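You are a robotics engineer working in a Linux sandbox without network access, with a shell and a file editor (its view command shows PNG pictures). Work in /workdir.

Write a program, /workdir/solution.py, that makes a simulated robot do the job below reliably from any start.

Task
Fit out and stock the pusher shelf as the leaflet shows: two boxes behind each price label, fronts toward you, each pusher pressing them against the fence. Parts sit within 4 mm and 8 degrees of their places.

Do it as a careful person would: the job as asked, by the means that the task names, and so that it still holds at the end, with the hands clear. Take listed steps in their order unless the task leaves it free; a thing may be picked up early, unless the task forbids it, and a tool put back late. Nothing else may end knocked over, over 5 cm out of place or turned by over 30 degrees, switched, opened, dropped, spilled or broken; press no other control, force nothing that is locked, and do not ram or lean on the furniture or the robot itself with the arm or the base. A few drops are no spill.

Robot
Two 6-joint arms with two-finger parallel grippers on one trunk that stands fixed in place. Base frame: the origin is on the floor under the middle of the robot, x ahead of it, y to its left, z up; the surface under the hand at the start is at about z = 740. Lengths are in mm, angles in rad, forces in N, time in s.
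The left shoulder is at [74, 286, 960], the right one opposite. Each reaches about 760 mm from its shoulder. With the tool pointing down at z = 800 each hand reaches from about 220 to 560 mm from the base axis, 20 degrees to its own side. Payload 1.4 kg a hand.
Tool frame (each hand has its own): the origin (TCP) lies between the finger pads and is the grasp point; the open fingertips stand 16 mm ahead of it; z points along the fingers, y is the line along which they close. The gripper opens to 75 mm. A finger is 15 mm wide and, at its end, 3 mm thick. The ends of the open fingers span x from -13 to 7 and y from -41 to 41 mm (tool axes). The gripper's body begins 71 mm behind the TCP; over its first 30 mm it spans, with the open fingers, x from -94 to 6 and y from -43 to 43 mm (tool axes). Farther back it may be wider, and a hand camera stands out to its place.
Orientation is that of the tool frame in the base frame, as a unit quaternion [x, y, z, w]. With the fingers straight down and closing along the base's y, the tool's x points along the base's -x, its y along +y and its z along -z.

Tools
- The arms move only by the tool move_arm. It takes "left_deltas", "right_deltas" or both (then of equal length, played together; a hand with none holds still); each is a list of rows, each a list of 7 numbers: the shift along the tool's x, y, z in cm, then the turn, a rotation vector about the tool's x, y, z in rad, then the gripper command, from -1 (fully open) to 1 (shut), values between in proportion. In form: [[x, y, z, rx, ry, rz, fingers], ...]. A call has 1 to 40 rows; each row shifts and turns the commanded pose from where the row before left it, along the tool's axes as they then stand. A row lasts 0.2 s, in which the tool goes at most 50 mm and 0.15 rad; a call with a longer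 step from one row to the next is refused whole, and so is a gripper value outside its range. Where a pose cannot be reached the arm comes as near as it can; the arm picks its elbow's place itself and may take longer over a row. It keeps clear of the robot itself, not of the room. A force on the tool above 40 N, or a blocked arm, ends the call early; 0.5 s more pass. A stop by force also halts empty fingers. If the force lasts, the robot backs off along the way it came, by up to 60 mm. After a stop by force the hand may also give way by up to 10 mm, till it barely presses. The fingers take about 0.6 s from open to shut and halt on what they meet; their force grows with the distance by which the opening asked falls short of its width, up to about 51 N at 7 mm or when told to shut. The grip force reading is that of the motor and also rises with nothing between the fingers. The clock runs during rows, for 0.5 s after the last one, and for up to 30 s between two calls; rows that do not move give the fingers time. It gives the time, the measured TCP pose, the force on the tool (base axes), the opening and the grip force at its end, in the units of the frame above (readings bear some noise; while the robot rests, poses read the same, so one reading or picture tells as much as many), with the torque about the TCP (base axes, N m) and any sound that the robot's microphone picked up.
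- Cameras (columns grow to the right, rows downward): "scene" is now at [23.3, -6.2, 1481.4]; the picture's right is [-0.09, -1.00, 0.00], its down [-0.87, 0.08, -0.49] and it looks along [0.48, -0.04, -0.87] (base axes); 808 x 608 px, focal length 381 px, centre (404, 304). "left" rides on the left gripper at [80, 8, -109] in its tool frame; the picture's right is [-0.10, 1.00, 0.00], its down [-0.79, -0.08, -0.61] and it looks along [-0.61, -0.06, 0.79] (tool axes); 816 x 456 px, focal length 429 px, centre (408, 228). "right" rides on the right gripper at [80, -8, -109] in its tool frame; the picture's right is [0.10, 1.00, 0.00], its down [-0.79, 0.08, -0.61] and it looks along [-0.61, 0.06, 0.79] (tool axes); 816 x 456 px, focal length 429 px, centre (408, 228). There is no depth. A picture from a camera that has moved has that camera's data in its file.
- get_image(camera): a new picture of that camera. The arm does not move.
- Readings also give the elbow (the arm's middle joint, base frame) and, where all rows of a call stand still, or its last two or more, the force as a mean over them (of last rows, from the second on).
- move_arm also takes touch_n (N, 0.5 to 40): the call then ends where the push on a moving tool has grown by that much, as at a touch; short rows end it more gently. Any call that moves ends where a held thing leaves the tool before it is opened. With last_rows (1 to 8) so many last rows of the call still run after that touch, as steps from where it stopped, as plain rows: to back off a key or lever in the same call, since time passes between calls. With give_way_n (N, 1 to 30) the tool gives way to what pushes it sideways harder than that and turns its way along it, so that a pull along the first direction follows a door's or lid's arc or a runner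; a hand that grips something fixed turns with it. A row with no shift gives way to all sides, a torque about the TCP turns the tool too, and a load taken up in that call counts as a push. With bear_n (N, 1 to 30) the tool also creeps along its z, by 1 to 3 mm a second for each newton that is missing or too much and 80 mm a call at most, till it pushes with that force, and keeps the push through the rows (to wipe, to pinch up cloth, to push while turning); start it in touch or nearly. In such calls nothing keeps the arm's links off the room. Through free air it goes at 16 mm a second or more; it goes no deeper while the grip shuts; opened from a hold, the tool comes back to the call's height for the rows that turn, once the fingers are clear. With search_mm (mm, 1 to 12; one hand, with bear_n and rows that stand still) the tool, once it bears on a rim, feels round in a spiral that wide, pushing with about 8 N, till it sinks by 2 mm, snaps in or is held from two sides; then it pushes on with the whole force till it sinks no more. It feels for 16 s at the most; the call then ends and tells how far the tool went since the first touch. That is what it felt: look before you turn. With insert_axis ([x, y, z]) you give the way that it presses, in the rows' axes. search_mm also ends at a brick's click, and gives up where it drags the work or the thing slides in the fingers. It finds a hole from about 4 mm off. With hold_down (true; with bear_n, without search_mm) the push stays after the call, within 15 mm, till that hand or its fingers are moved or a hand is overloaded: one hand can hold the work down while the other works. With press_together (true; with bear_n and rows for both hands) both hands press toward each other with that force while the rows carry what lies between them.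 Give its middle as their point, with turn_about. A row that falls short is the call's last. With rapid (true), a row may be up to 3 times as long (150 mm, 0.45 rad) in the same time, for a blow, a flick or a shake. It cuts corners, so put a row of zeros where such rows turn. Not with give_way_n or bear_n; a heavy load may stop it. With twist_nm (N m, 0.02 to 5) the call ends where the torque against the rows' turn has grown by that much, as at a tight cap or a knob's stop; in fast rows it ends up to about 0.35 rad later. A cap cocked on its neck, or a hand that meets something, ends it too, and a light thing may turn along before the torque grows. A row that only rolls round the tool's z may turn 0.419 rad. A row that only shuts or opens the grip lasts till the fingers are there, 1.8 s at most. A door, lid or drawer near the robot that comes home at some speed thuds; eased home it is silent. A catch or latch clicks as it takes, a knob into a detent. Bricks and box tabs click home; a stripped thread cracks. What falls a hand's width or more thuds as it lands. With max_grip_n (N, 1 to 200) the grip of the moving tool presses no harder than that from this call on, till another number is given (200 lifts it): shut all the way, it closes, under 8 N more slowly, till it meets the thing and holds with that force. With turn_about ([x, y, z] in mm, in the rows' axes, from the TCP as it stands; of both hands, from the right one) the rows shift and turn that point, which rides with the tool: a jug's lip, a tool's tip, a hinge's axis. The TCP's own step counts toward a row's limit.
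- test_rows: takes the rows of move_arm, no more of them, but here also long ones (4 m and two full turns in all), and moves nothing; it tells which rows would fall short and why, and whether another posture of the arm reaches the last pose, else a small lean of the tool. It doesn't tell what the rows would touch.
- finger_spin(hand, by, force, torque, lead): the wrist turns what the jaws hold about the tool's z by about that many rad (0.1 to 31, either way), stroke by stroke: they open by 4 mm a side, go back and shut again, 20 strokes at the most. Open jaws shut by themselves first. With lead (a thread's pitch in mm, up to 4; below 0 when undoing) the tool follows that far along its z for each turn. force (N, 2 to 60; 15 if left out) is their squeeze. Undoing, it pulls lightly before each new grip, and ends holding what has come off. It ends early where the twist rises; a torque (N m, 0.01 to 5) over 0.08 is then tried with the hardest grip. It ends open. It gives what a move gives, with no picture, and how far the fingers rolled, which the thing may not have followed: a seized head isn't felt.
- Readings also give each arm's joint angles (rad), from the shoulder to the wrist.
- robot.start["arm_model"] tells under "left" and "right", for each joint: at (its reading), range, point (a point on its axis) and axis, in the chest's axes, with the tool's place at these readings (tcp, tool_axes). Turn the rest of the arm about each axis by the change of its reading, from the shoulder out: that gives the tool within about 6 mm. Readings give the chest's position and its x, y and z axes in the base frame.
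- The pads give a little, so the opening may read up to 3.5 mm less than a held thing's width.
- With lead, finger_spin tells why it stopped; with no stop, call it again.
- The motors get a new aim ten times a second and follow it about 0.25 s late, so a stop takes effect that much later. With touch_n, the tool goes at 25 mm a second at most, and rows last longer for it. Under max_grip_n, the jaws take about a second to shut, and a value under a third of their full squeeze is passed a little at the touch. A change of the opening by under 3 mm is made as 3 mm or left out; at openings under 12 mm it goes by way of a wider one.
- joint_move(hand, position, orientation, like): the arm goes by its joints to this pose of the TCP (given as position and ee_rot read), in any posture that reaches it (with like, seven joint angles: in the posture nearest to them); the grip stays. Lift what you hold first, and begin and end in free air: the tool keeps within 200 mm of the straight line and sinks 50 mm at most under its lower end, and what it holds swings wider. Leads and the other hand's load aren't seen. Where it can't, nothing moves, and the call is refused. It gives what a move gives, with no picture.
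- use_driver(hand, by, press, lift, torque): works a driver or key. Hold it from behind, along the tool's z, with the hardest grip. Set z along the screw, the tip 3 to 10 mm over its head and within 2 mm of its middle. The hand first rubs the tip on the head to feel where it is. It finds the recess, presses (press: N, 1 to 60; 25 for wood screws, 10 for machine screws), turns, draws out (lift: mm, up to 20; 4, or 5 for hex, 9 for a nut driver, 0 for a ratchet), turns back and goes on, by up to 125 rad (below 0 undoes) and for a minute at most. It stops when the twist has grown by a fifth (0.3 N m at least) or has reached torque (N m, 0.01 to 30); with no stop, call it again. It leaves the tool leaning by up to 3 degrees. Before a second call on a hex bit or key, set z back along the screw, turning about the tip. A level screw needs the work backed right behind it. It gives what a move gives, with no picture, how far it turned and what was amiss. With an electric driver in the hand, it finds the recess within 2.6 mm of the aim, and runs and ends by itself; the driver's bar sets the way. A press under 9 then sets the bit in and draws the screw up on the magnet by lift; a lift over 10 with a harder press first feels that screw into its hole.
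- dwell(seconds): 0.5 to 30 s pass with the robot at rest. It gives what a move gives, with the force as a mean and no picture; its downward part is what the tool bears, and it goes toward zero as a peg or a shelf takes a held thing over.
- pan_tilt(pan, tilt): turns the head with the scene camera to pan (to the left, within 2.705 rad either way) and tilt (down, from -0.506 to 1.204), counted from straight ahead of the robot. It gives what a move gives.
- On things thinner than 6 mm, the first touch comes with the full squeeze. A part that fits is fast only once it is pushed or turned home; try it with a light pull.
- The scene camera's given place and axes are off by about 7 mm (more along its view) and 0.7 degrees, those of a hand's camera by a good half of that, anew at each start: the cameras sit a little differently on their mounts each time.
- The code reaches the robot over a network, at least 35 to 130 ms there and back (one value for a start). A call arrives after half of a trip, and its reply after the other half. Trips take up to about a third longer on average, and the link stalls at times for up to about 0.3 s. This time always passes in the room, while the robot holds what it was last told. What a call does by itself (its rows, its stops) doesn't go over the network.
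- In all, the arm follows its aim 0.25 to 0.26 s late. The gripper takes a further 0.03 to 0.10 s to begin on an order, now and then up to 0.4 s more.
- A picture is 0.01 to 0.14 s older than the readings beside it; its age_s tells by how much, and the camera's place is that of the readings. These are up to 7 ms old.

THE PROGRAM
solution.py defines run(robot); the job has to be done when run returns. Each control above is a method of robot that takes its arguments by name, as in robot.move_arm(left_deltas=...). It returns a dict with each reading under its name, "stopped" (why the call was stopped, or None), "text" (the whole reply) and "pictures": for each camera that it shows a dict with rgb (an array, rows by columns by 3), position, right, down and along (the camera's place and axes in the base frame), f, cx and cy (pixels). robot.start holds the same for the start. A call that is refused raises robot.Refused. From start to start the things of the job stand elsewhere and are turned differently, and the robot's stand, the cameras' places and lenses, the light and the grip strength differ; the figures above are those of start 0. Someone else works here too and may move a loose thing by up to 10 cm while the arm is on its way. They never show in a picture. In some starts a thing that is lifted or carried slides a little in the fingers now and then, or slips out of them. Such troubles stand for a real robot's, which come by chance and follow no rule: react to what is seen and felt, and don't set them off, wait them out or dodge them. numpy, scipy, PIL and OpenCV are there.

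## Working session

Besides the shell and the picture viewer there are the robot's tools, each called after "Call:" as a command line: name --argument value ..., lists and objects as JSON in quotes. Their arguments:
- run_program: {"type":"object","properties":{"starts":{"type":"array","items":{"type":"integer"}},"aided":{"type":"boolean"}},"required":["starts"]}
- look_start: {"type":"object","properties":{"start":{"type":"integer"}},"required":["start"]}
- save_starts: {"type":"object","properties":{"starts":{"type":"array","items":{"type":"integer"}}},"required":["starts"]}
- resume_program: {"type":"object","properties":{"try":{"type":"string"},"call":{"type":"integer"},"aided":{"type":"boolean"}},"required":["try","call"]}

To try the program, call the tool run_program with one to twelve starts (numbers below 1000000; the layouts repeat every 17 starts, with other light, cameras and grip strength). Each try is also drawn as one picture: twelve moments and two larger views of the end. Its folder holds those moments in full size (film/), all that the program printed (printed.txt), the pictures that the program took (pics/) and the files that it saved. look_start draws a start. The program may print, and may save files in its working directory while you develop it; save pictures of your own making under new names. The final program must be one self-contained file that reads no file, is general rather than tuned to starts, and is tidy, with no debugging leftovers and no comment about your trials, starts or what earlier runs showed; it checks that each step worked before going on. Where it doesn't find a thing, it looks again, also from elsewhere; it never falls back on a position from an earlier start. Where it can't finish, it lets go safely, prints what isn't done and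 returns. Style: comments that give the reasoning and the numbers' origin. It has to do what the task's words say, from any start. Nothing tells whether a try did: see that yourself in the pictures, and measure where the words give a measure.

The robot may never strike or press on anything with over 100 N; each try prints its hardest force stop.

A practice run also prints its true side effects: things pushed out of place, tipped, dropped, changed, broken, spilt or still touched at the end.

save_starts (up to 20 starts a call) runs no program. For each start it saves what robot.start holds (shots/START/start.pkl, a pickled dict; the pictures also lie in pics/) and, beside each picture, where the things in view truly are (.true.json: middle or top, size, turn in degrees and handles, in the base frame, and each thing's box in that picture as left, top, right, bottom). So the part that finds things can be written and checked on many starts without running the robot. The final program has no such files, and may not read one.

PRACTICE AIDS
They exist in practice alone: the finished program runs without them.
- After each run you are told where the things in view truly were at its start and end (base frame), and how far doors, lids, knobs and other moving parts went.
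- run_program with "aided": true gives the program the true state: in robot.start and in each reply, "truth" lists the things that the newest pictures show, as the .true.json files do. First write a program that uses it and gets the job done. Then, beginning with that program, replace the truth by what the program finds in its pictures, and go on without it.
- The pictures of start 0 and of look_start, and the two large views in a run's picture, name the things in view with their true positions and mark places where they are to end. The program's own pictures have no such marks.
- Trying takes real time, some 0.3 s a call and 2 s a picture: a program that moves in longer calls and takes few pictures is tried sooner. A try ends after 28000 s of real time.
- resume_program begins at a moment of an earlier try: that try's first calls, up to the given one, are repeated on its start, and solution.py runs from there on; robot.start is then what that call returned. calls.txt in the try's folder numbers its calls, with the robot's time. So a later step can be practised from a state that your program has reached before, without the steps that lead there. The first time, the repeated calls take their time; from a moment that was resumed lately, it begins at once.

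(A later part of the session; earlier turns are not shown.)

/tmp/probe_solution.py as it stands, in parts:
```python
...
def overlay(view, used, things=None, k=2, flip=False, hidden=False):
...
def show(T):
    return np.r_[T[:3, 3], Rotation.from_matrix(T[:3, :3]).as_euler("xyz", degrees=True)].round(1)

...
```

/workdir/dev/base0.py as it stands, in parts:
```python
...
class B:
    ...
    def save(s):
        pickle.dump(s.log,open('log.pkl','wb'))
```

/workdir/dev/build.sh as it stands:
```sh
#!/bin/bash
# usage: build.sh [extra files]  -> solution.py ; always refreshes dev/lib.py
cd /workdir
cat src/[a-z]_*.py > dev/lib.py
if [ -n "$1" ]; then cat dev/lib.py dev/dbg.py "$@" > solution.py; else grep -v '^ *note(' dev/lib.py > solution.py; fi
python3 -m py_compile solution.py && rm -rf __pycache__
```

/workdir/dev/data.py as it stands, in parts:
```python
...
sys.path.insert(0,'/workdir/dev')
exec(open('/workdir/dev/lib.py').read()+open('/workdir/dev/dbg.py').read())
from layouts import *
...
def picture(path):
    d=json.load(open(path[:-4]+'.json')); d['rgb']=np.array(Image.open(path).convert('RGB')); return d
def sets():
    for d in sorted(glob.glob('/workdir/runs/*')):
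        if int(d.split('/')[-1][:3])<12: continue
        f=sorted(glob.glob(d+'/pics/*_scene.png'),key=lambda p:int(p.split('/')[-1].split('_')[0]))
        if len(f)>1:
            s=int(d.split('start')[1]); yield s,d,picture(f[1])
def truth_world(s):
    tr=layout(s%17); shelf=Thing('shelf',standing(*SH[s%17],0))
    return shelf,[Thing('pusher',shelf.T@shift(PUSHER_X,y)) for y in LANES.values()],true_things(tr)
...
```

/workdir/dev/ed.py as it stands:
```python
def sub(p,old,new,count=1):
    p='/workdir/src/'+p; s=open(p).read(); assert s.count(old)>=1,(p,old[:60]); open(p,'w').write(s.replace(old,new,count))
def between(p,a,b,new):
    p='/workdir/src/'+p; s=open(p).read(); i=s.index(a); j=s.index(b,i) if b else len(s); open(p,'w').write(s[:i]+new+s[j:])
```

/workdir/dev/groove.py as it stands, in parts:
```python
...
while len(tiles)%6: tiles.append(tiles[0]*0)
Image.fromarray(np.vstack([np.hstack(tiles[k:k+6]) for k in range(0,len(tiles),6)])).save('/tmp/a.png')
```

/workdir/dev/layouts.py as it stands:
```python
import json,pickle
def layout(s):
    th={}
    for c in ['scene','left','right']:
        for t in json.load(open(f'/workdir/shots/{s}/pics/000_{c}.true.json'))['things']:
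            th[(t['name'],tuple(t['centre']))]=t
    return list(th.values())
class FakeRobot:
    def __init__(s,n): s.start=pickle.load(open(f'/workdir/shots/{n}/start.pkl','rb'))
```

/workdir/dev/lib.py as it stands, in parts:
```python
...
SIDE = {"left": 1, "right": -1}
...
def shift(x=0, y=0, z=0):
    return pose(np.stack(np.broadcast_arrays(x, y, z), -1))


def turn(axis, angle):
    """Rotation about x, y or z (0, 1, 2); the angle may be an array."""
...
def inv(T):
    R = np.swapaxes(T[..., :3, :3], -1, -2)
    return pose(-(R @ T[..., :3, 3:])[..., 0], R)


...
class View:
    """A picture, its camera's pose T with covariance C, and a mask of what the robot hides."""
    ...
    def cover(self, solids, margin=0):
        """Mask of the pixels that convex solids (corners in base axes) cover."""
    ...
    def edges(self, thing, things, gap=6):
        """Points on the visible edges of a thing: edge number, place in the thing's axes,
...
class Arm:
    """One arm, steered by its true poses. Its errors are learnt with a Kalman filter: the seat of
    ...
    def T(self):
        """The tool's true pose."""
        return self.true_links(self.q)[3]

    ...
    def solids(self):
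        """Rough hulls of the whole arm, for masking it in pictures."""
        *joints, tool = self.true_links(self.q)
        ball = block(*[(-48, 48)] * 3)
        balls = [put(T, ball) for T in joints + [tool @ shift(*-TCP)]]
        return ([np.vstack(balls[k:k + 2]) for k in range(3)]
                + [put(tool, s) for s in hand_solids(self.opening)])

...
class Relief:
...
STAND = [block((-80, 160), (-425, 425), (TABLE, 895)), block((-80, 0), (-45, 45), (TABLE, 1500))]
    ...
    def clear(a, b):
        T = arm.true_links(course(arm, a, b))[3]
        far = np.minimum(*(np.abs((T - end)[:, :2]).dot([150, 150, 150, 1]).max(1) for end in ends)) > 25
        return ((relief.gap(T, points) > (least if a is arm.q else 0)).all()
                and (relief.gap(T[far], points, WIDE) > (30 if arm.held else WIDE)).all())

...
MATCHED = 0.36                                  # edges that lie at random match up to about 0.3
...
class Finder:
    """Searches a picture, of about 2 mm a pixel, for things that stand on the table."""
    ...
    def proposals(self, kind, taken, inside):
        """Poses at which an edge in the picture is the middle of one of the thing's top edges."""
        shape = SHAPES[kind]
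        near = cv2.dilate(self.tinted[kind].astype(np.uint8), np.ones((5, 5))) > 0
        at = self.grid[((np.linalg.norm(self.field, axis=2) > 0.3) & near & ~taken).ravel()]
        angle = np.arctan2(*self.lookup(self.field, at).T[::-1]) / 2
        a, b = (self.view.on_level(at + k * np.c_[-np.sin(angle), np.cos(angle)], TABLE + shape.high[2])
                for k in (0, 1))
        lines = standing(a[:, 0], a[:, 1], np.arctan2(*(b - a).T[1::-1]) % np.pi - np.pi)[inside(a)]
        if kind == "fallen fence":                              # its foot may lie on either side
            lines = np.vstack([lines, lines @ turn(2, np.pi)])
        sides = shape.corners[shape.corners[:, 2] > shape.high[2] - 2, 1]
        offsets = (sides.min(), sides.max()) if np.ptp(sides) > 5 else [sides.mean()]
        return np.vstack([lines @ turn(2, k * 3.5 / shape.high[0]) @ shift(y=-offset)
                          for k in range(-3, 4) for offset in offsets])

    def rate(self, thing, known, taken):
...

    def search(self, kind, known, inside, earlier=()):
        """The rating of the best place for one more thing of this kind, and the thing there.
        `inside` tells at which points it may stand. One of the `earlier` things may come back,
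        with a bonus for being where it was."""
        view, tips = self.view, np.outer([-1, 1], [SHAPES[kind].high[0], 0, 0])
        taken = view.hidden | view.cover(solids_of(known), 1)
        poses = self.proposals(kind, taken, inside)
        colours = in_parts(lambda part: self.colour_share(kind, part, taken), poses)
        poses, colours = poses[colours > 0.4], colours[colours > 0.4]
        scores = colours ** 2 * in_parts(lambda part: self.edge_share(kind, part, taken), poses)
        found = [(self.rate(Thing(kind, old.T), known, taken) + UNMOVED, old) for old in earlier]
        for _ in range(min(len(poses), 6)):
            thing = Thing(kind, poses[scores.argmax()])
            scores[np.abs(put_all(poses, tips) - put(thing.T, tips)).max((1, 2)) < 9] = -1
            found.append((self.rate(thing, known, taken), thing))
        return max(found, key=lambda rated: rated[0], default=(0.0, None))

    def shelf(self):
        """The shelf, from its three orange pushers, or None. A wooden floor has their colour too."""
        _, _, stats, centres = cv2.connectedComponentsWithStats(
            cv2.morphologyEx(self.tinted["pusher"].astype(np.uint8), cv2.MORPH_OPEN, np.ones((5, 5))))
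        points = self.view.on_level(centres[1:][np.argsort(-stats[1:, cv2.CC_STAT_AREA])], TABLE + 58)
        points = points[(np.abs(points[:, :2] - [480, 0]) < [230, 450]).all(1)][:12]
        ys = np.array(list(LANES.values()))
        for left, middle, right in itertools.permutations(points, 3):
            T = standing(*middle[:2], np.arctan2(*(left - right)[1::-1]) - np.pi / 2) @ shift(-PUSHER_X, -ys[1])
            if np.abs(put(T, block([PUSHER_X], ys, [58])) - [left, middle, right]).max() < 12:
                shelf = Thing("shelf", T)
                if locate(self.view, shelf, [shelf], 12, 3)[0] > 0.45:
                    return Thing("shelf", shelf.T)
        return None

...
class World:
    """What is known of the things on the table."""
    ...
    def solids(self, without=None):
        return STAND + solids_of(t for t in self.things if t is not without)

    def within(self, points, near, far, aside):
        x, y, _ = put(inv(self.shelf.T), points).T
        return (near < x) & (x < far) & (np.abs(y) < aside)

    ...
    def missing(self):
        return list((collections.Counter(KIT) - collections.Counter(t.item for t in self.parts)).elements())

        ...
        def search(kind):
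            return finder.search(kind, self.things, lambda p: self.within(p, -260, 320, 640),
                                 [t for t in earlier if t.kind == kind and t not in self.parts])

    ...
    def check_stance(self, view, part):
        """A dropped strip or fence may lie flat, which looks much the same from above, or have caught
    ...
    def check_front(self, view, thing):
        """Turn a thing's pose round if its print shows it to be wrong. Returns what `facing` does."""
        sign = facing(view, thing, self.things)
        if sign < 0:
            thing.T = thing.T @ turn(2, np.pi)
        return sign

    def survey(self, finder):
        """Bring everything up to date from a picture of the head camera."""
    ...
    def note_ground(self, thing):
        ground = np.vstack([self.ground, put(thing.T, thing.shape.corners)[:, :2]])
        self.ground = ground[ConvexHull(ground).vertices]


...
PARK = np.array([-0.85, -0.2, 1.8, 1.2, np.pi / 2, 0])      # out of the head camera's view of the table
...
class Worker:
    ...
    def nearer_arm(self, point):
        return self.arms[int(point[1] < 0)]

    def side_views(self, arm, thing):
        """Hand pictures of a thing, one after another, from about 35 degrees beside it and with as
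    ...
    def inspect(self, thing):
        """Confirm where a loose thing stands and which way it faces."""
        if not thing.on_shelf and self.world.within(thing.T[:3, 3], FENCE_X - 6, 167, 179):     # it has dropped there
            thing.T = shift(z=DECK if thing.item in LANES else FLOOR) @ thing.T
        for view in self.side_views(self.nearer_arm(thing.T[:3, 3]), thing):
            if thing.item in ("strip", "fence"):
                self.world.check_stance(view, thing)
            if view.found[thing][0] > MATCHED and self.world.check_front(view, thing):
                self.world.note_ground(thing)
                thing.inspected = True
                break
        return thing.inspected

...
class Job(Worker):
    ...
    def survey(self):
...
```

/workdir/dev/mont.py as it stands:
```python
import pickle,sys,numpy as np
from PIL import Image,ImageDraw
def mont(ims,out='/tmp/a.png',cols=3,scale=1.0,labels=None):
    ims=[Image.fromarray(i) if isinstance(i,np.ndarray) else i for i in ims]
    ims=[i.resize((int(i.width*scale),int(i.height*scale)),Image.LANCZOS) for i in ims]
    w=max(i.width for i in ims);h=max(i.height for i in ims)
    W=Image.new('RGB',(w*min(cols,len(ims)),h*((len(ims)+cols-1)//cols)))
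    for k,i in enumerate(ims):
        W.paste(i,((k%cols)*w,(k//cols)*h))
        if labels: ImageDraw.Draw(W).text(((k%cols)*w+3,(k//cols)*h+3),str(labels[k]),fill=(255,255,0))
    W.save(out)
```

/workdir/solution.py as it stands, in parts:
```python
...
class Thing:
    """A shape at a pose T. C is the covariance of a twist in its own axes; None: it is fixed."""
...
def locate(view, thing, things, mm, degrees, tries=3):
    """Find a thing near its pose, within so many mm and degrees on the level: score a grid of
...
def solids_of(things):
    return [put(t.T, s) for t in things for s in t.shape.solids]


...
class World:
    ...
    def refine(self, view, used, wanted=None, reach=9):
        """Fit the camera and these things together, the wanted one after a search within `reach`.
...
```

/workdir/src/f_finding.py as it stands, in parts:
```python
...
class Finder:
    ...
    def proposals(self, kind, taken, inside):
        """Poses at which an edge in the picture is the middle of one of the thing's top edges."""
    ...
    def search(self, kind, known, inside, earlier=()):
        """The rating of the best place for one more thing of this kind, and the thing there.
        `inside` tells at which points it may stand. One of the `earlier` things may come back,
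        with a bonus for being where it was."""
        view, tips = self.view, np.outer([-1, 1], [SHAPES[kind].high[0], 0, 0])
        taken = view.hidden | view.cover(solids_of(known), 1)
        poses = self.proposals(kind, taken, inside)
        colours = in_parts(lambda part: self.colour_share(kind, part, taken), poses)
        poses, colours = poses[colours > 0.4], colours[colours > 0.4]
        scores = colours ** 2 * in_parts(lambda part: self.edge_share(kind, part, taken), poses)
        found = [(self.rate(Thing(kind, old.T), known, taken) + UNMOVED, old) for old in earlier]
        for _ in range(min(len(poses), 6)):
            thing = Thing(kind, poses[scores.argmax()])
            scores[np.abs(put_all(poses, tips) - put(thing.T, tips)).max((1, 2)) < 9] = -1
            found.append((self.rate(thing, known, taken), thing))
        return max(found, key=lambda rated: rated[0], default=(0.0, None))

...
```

```bash
cd /workdir; cat > /tmp/e.py <<'E'
exec(open('dev/ed.py').read())
sub('f_finding.py','''        """Poses at which an edge in the picture is the middle of one of the thing's top edges."""
''','''        """Poses at which an edge in the picture is the middle of one of the thing's top edges. A divider
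        has only one, whose middle may lie over a neighbour, so its quarters are tried as well."""
''')
sub('f_finding.py','''        return np.vstack([lines @ turn(2, k * 3.5 / shape.high[0]) @ shift(y=-offset)
                          for k in range(-3, 4) for offset in offsets])
''','''        alongs = (-0.5, 0, 0.5) if kind == "divider" else [0]
        return np.vstack([lines @ turn(2, k * 3.5 / shape.high[0]) @ shift(along * shape.high[0], -offset)
                          for k in range(-3, 4) for offset in offsets for along in alongs])
''')
sub('g_job.py','''        """Confirm where a loose thing stands and which way it faces."""
''','''        """Confirm where a loose thing stands and which way it faces. A divider has neither colour nor
        print, and from one side the shelf's lines may pass for it, so a weak match needs a second one."""
''')
sub('g_job.py','''        for view in self.side_views(self.nearer_arm(thing.T[:3, 3]), thing):
            if thing.item in ("strip", "fence"):
                self.world.check_stance(view, thing)
            if view.found[thing][0] > MATCHED and self.world.check_front(view, thing):
                self.world.note_ground(thing)
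                thing.inspected = True
                break
''','''        enough = 0.48 if thing.kind == "divider" else MATCHED   # nine real dividers in ten match better
        for view in self.side_views(self.nearer_arm(thing.T[:3, 3]), thing):
            if thing.item in ("strip", "fence"):
                self.world.check_stance(view, thing)
            note("   inspect", thing.kind, *view.found[thing])
            if view.found[thing][0] > enough and self.world.check_front(view, thing):
                self.world.note_ground(thing)
                thing.inspected = True
                break
            if view.found[thing][0] > MATCHED:
                enough = MATCHED
''')
E
python3 /tmp/e.py; cp dev/lib.py /tmp/lib_old.py; dev/build.sh; cp bak/solution_r081.py solution.py
cat > /tmp/ft.py <<'E'
exec(open('/workdir/dev/data.py').read())
R=[]
def note(*a):
    if a[0]=="   found" and a[1]=='divider': R.append(a[2])
sel=list({s:(s,d,p) for s,d,p in sets() if int(d.split('/')[-1][:3])>=45}.values())
sel=sel[::-1][int(sys.argv[1])::2]
for s,d,pic in sel[:30]:
    t0=time.time(); R.clear()
    r=FakeRobot(s%17); arms=[Arm(r,n) for n in SIDE]
    for a in arms: a.q=PARK
    v=View(pic); v.hidden=v.cover(STAND[:1]+[s for a in arms for s in a.solids()],3); f=Finder(v)
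    shelf,ps,parts=truth_world(s)
    try: w=World(f); w.survey(f)
    except Trouble as e: print(s,e); continue
    t1=time.time()
    F=shelf.T@inv(w.shelf.T); out=[]; worst=0
    for t in w.parts:
        if t.kind!='divider': continue
        u=min([u for u in parts if u.kind==t.kind],key=lambda u:np.linalg.norm(u.T[:3,3]-t.T[:3,3])); e=show(inv(u.T)@F@t.T)
        worst=max(worst,abs(e[:2]).max())
        if abs(e[:2]).max()>8 or abs((e[5]+90)%180-90)>2.5: out.append(f'{t.kind[:2]} {e[[0,1,5]]}')
    extra=round(f.search('divider',w.things,lambda p:w.within(p,-260,320,640))[0],2)
    print(s,s%17,round(t1-t0,1),round(time.time()-t1,1),np.round(R,2),'extra',extra,'worst',worst,w.missing(),out,resource.getrusage(resource.RUSAGE_SELF).ru_maxrss//1024,flush=True)
E
sed -i '1a import resource' /tmp/ft.py
(OMP_NUM_THREADS=1 timeout 200 python3 /tmp/ft.py 0 > /tmp/ft0.txt 2>&1 &) ; OMP_NUM_THREADS=1 timeout 200 python3 /tmp/ft.py 1 > /tmp/ft1.txt 2>&1; sleep 2; cat /tmp/ft0.txt /tmp/ft1.txt
```

```text
261 6 17.8 2.3 [0.6  0.55 0.54 0.52] extra 0.52 worst 400.8 [] ['di [400.8 308.1  -8.5]'] 306
259 4 24.5 3.7 [0.59 0.59 0.58 0.54] extra 0.25 worst 3.3 [] [] 355
257 2 17.9 2.6 [0.56 0.54 0.52 0.51] extra 0.47 worst 5.1 [] [] 355
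255 0 23.0 3.4 [0.64 0.61 0.61 0.54] extra 0.28 worst 2.4 [] [] 355
253 15 20.0 2.8 [0.56 0.53 0.52 0.51] extra 0.45 worst 4.7 [] [] 355
251 13 24.6 3.2 [0.64 0.59 0.56 0.51] extra 0.18 worst 1.8 [] [] 355
4 4 19.8 3.5 [0.57 0.55 0.48 0.48] extra 0.32 worst 8.1 [] ['di [-8.1  3.8 -1. ]'] 355
260 5 25.3 3.0 [0.54 0.53 0.49 0.49] extra 0.23 worst 0.8 [] [] 327
258 3 18.4 2.7 [0.59 0.58 0.55 0.58] extra 0.54 worst 356.7 [] ['di [ 266.7  356.7 -177.3]'] 333
256 1 21.1 3.8 [0.57 0.56 0.53 0.49] extra 0.25 worst 1.5 [] [] 334
254 16 34.8 6.3 [0.59 0.57 0.56 0.55] extra 0.26 worst 2.9 [] [] 370
252 14 29.7 2.9 [0.6  0.55 0.53 0.53] extra 0.23 worst 0.8 [] [] 370
250 12 20.5 2.5 [0.62 0.6  0.59 0.56] extra 0.23 worst 1.4 [] [] 370
```

```bash
cd /workdir; cmp solution.py bak/solution_r081.py && echo "solution = r081"; for f in src/*.py; do diff bak/$(basename $f)*r081 $f 2>&1 | head -30; done; ls bak | grep r081
cat > /tmp/ph.py <<'E'
exec(open('/workdir/dev/data.py').read())
ims=[]
for s in map(int,sys.argv[1:]):
    fs=sorted(glob.glob(f'/workdir/runs/081_start{s}/pics/*_scene.png'),key=lambda p:int(p.split('/')[-1].split('_')[0]))
    pic=picture(fs[1])
    r=FakeRobot(s%17); arms=[Arm(r,n) for n in SIDE]
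    for a in arms: a.q=PARK
    v=View(pic); v.hidden=v.cover(STAND[:1]+[s for a in arms for s in a.solids()],3); F=Finder(v)
    w=World(F); shelf,ps,parts=truth_world(s)
    for t in parts: t.T=w.shelf.T@inv(shelf.T)@t.T
    w.parts=parts; w.refine(v,w.things)
    rt,t=F.search('divider',w.things,lambda p:w.within(p,-260,320,640))
    print(s,round(rt,2),show(inv(w.shelf.T)@t.T)[[0,1,5]],flush=True)
    ims.append(overlay(v,[t],k=1,flip=False)[100:450,100:760])
Image.fromarray(np.vstack(ims)).save(f'/tmp/ph{sys.argv[1]}.png')
E
(OMP_NUM_THREADS=1 python3 /tmp/ph.py 261 258 &) ; OMP_NUM_THREADS=1 python3 /tmp/ph.py 257 253; sleep 3
```

```text
solution = r081
diff: 'bak/a_geometry.py*r081': No such file or directory
diff: 'bak/b_shapes.py*r081': No such file or directory
diff: 'bak/c_vision.py*r081': No such file or directory
diff: 'bak/d_arm.py*r081': No such file or directory
diff: 'bak/e_planning.py*r081': No such file or directory
diff: 'bak/f_finding.py*r081': No such file or directory
diff: 'bak/g_job.py*r081': No such file or directory
029_r081
solution_r081.py
261 0.46 [339.6  83.8  -6.7]
257 0.43 [ 304.9  149.3 -170.7]
253 0.47 [ 339.8  168.2 -167.8]
258 0.57 [ 317.2  135.4 -174.8]
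```

View /tmp/ph261.png

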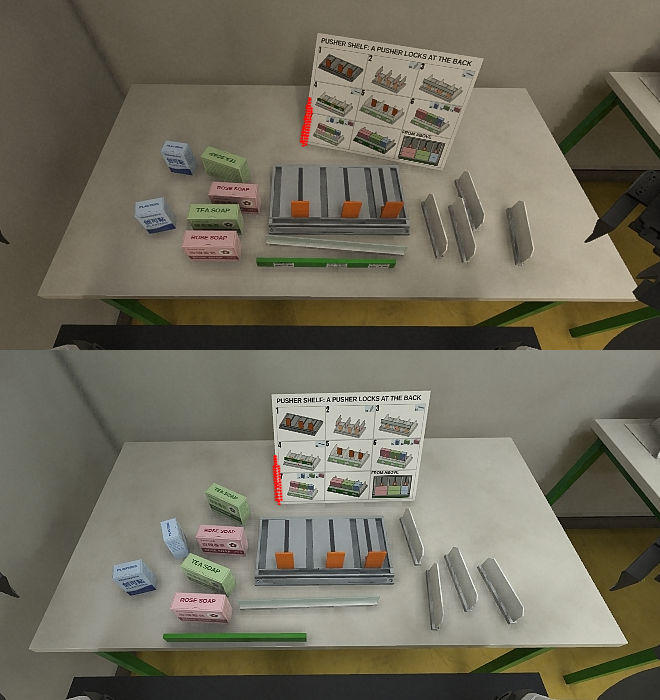

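```bash
cd /workdir; diff -r bak/029_r081 src
```

```text
diff -r bak/029_r081/f_finding.py src/f_finding.py
79c79,80
<         """Poses at which an edge in the picture is the middle of one of the thing's top edges."""
---
>         """Poses at which an edge in the picture is the middle of one of the thing's top edges. A divider
>         has only one, whose middle may lie over a neighbour, so its quarters are tried as well."""
91,92c92,94
<         return np.vstack([lines @ turn(2, k * 3.5 / shape.high[0]) @ shift(y=-offset)
<                           for k in range(-3, 4) for offset in offsets])
---
>         alongs = (-0.5, 0, 0.5) if kind == "divider" else [0]
>         return np.vstack([lines @ turn(2, k * 3.5 / shape.high[0]) @ shift(along * shape.high[0], -offset)
>                           for k in range(-3, 4) for offset in offsets for along in alongs])
diff -r bak/029_r081/g_job.py src/g_job.py
154c154,155
<         """Confirm where a loose thing stands and which way it faces."""
---
>         """Confirm where a loose thing stands and which way it faces. A divider has neither colour nor
>         print, and from one side the shelf's lines may pass for it, so a weak match needs a second one."""
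156a158
>         enough = 0.48 if thing.kind == "divider" else MATCHED   # nine real dividers in ten match better
160c162,163
<             if view.found[thing][0] > MATCHED and self.world.check_front(view, thing):
---
>             note("   inspect", thing.kind, *view.found[thing])
>             if view.found[thing][0] > enough and self.world.check_front(view, thing):
163a167,168
>             if view.found[thing][0] > MATCHED:
>                 enough = MATCHED
```

```bash
cd /workdir; cp bak/029_r081/f_finding.py src/f_finding.py; cat > /tmp/e.py <<'E'
exec(open('dev/ed.py').read())
sub('f_finding.py','''        taken = view.hidden | view.cover(solids_of(known), 1)
        poses = self.proposals(kind, taken, inside)
''','''        taken = barred = view.hidden | view.cover(solids_of(known), 1)
        if kind == "divider":
            # Seen edge on it is a mere line, for which an outline that is 2 pixels off would pass.
            # And dividers stand so close that the middle of one's top edge may lie over the next.
            barred = view.hidden | view.cover(solids_of(t for t in known if t.kind != kind), 3)
            taken = taken | barred
        poses = self.proposals(kind, barred, inside)
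''')
E
python3 /tmp/e.py; dev/build.sh; cp bak/solution_r081.py solution.py
cat > /tmp/ft.py <<'E'
exec(open('/workdir/dev/data.py').read())
runs=[d for d in sorted(glob.glob('/workdir/runs/081_*'))[::-1]+sorted(glob.glob('/workdir/runs/073_*')+glob.glob('/workdir/runs/061_*'))[::-1]]
for d in runs[int(sys.argv[1])::2]:
    s=int(d.split('start')[1]); t0=time.time()
    fs=sorted(glob.glob(d+'/pics/*_scene.png'),key=lambda p:int(p.split('/')[-1].split('_')[0]))
    r=FakeRobot(s%17); arms=[Arm(r,n) for n in SIDE]
    for a in arms: a.q=PARK
    v=View(picture(fs[1])); v.hidden=v.cover(STAND[:1]+[s for a in arms for s in a.solids()],3); f=Finder(v)
    shelf,ps,parts=truth_world(s); w=World(f); T0,C0=v.T,v.C
    for t in parts: t.T=w.shelf.T@inv(shelf.T)@t.T
    w.parts=[Thing(t.kind,t.T) for t in parts if t.kind!='divider']
    for t in w.parts: locate(v,t,w.things,10,2,1)
    R=[];E=[]
    for k in range(5):
        rt,t=f.search('divider',w.things,lambda p:w.within(p,-260,320,640)); R.append(rt); w.parts.append(t)
        E.append(min(np.abs((t.T-u.T)[:2,3]).max() for u in parts if u.kind=='divider'))
    print(s,s%17,round(time.time()-t0,1),np.round(R,2),np.round(E),flush=True)
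E
(OMP_NUM_THREADS=1 timeout 110 python3 /tmp/ft.py 0 > /tmp/ft0.txt 2>&1 &) ; OMP_NUM_THREADS=1 timeout 110 python3 /tmp/ft.py 1 > /tmp/ft1.txt 2>&1; sleep 1; cat /tmp/ft0.txt /tmp/ft1.txt
```

```text
261 6 10.5 [0.6  0.56 0.55 0.5  0.37] [  2.   3.   5.   2. 178.]
259 4 11.8 [0.6  0.59 0.58 0.55 0.26] [  6.   5.   9.   5. 790.]
257 2 7.7 [0.56 0.54 0.52 0.51 0.41] [  6.   5.   5.   7. 370.]
255 0 8.9 [0.64 0.62 0.62 0.54 0.31] [  4.   5.   4.   3. 807.]
253 15 9.2 [0.56 0.52 0.52 0.52 0.37] [  6.   8.   4.   5. 263.]
251 13 7.3 [0.64 0.59 0.56 0.51 0.22] [ 2.  5.  3.  4. 24.]
249 11 7.8 [0.55 0.54 0.53 0.49 0.24] [  2.   3.   2.   2. 815.]
247 9 8.0 [0.56 0.54 0.53 0.51 0.24] [ 1.  1.  0.  1. 46.]
245 7 7.0 [0.52 0.51 0.49 0.48 0.38] [  3.   3.   3.   4. 305.]
243 5 7.3 [0.53 0.52 0.51 0.48 0.23] [  3.   2.   4.   4. 814.]
241 3 7.1 [0.59 0.6  0.58 0.55 0.33] [  5.   4.   5.   4. 794.]
239 1 7.9 [0.57 0.56 0.54 0.47 0.23] [  3.   2.   6.   2. 778.]
232 11 8.5 [0.53 0.48 0.47 0.42 0.25] [  2.   3.   2.   2. 816.]
260 5 12.2 [0.54 0.53 0.49 0.49 0.24] [ 1.  1.  2.  1. 35.]
258 3 10.5 [0.59 0.59 0.58 0.54 0.52] [ 11.   9.   7. 384.   6.]
256 1 6.4 [0.57 0.56 0.53 0.49 0.26] [ 2.  1.  2.  2. 15.]
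254 16 10.8 [0.58 0.57 0.56 0.55 0.26] [  4.   3.   5.   4. 846.]
252 14 10.4 [0.6  0.54 0.53 0.53 0.23] [ 3.  3.  3.  4. 33.]
250 12 6.6 [0.62 0.6  0.59 0.56 0.17] [  2.   2.   1.   1. 205.]
248 10 8.2 [0.62 0.61 0.59 0.55 0.26] [  5.   4.   3.   2. 189.]
246 8 7.1 [0.59 0.58 0.59 0.54 0.19] [ 0.  1.  1.  1. 21.]
244 6 8.9 [0.56 0.55 0.55 0.51 0.28] [  4.   4.   7.   4. 817.]
242 4 8.8 [0.63 0.63 0.57 0.55 0.34] [  5.   4.   5.   5. 173.]
240 2 7.9 [0.57 0.57 0.55 0.52 0.26] [ 1.  0.  0.  1. 18.]
238 0 7.2 [0.59 0.59 0.59 0.5  0.29] [  3.   4.   2.   3. 803.]
```

```bash
cd /workdir; cat > /tmp/ft2.py <<'E'
exec(open('/workdir/dev/data.py').read())
import inspect as I_, textwrap
src=open('/workdir/dev/lib.py').read()
body=textwrap.dedent(src[src.index('    def search(self, kind, known'):src.index('    def shelf(self):')])
variants={'old':body.replace('if kind == "divider":','if False:'),'m6':body.replace('kind), 3)','kind), 6)'),'m9':body.replace('kind), 3)','kind), 9)')}
for s in map(int,sys.argv[1:]):
    d=[x for x in sorted(glob.glob(f'/workdir/runs/*_start{s}')) if x.split('/')[-1][:3] in ('081','073','061')][-1]
    fs=sorted(glob.glob(d+'/pics/*_scene.png'),key=lambda p:int(p.split('/')[-1].split('_')[0]))
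    r=FakeRobot(s%17); arms=[Arm(r,n) for n in SIDE]
    for a in arms: a.q=PARK
    v=View(picture(fs[1])); v.hidden=v.cover(STAND[:1]+[s for a in arms for s in a.solids()],3); f=Finder(v)
    shelf,ps,parts=truth_world(s); w=World(f)
    for t in parts: t.T=w.shelf.T@inv(shelf.T)@t.T
    base=[Thing(t.kind,t.T) for t in parts if t.kind!='divider']; w.parts=base
    for t in base: locate(v,t,w.things,10,2,1)
    if s==258: Image.fromarray(overlay(v,w.things,k=2,flip=False)[200:800,300:1300]).save('/tmp/a.png')
    for name,code in variants.items():
        exec(code); R=[];E=[]; w.parts=base[:]
        for k in range(5):
            rt,t=search(f,'divider',w.things,lambda p:w.within(p,-260,320,640)); R.append(rt); w.parts.append(t)
            E.append(min(np.abs((t.T-u.T)[:2,3]).max() for u in parts if u.kind=='divider'))
        print(s,name,np.round(R,2),np.round(E),flush=True)
E
(OMP_NUM_THREADS=1 timeout 80 python3 /tmp/ft2.py 258 245 232 > /tmp/ft0.txt 2>&1 &) ; OMP_NUM_THREADS=1 timeout 80 python3 /tmp/ft2.py 257 261 253 > /tmp/ft1.txt 2>&1; sleep 3; cat /tmp/ft0.txt /tmp/ft1.txt
```

```text
258 old [0.59 0.58 0.58 0.53 0.52] [  9.  12.   7. 383.   6.]
258 m6 [0.59 0.59 0.58 0.52 0.31] [ 11.   9.   7.   6. 391.]
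258 m9 [0.59 0.59 0.58 0.52 0.29] [ 11.   9.   7.   6. 813.]
245 old [0.52 0.51 0.49 0.48 0.38] [  3.   3.   3.   4. 305.]
245 m6 [0.52 0.51 0.49 0.48 0.22] [  3.   3.   3.   4. 798.]
245 m9 [0.52 0.52 0.49 0.48 0.22] [  4.   3.   3.   4. 798.]
232 old [0.53 0.48 0.47 0.42 0.29] [  2.   3.   2.   2. 244.]
232 m6 [0.53 0.48 0.47 0.42 0.25] [  2.   3.   2.   2. 816.]
232 m9 [0.53 0.48 0.47 0.42 0.25] [  2.   3.   2.   2. 816.]
257 old [0.56 0.54 0.52 0.51 0.41] [  6.   5.   5.   7. 370.]
257 m6 [0.56 0.54 0.52 0.51 0.32] [  6.   5.   5.   7. 370.]
257 m9 [0.55 0.54 0.52 0.51 0.19] [ 6.  5.  5.  7. 19.]
261 old [0.6  0.56 0.55 0.39 0.34] [  2.   3.   5. 420. 352.]
261 m6 [0.6  0.56 0.55 0.5  0.37] [  2.   3.   5.   2. 178.]
261 m9 [0.6  0.56 0.55 0.5  0.37] [  2.   3.   5.   2. 178.]
253 old [0.56 0.52 0.52 0.52 0.35] [  6.   8.   4.   5. 404.]
253 m6 [0.56 0.52 0.52 0.52 0.37] [  6.   8.   4.   5. 263.]
253 m9 [0.57 0.52 0.52 0.52 0.37] [  6.   8.   4.   5. 263.]
```

View /tmp/a.png

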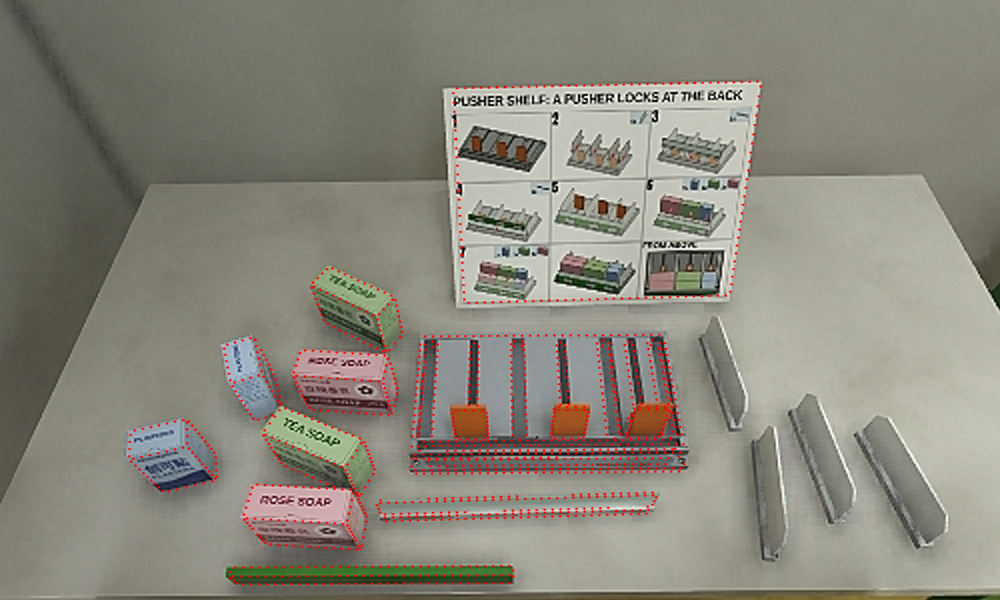

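```bash
cd /workdir; cat > /tmp/e.py <<'E'
exec(open('dev/ed.py').read())
sub('f_finding.py','''            # Seen edge on it is a mere line, for which an outline that is 2 pixels off would pass.
            # And dividers stand so close that the middle of one's top edge may lie over the next.
            barred = view.hidden | view.cover(solids_of(t for t in known if t.kind != kind), 3)
''','''            # Seen edge on it is a mere line, for which an outline that is a little off would pass; the
            # leaflet's may have fitted its printed frame, 5 pixels inside. Other dividers bar nothing,
            # as they can stand so close that the middle of one's top edge lies over the next.
            barred = view.hidden | view.cover(solids_of(t for t in known if t.kind != kind), 3)
            barred |= view.cover(solids_of(t for t in known if t.kind == "leaflet"), 9)
''')
E
python3 /tmp/e.py; dev/build.sh; python3 dev/lint.py; awk 'length>120' solution.py; diff bak/solution_r081.py solution.py
sed -i "s/^variants=.*/variants={'new':body}/" /tmp/ft2.py
(OMP_NUM_THREADS=1 timeout 40 python3 /tmp/ft2.py 258 245 > /tmp/ft0.txt 2>&1 &) ; OMP_NUM_THREADS=1 timeout 40 python3 /tmp/ft2.py 257 261 > /tmp/ft1.txt 2>&1; sleep 2; cat /tmp/ft0.txt /tmp/ft1.txt; dev/bak.sh r083; cp solution.py bak/solution_r083.py
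```

```text
never read set()
2406 lines
1438,1439c1438,1446
<         taken = view.hidden | view.cover(solids_of(known), 1)
<         poses = self.proposals(kind, taken, inside)
---
>         taken = barred = view.hidden | view.cover(solids_of(known), 1)
>         if kind == "divider":
>             # Seen edge on it is a mere line, for which an outline that is a little off would pass; the
>             # leaflet's may have fitted its printed frame, 5 pixels inside. Other dividers bar nothing,
>             # as they can stand so close that the middle of one's top edge lies over the next.
>             barred = view.hidden | view.cover(solids_of(t for t in known if t.kind != kind), 3)
>             barred |= view.cover(solids_of(t for t in known if t.kind == "leaflet"), 9)
>             taken = taken | barred
>         poses = self.proposals(kind, barred, inside)
1875c1882,1883
<         """Confirm where a loose thing stands and which way it faces."""
---
>         """Confirm where a loose thing stands and which way it faces. A divider has neither colour nor
>         print, and from one side the shelf's lines may pass for it, so a weak match needs a second one."""
1877a1886
>         enough = 0.48 if thing.kind == "divider" else MATCHED   # nine real dividers in ten match better
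1881c1890
<             if view.found[thing][0] > MATCHED and self.world.check_front(view, thing):
---
>             if view.found[thing][0] > enough and self.world.check_front(view, thing):
1884a1894,1895
>             if view.found[thing][0] > MATCHED:
>                 enough = MATCHED
258 new [0.59 0.59 0.58 0.52 0.29] [ 11.   9.   7.   6. 813.]
257 new [0.56 0.54 0.52 0.51 0.19] [ 6.  5.  5.  7. 19.]
261 new [0.6  0.56 0.55 0.5  0.37] [  2.   3.   5.   2. 178.]
```

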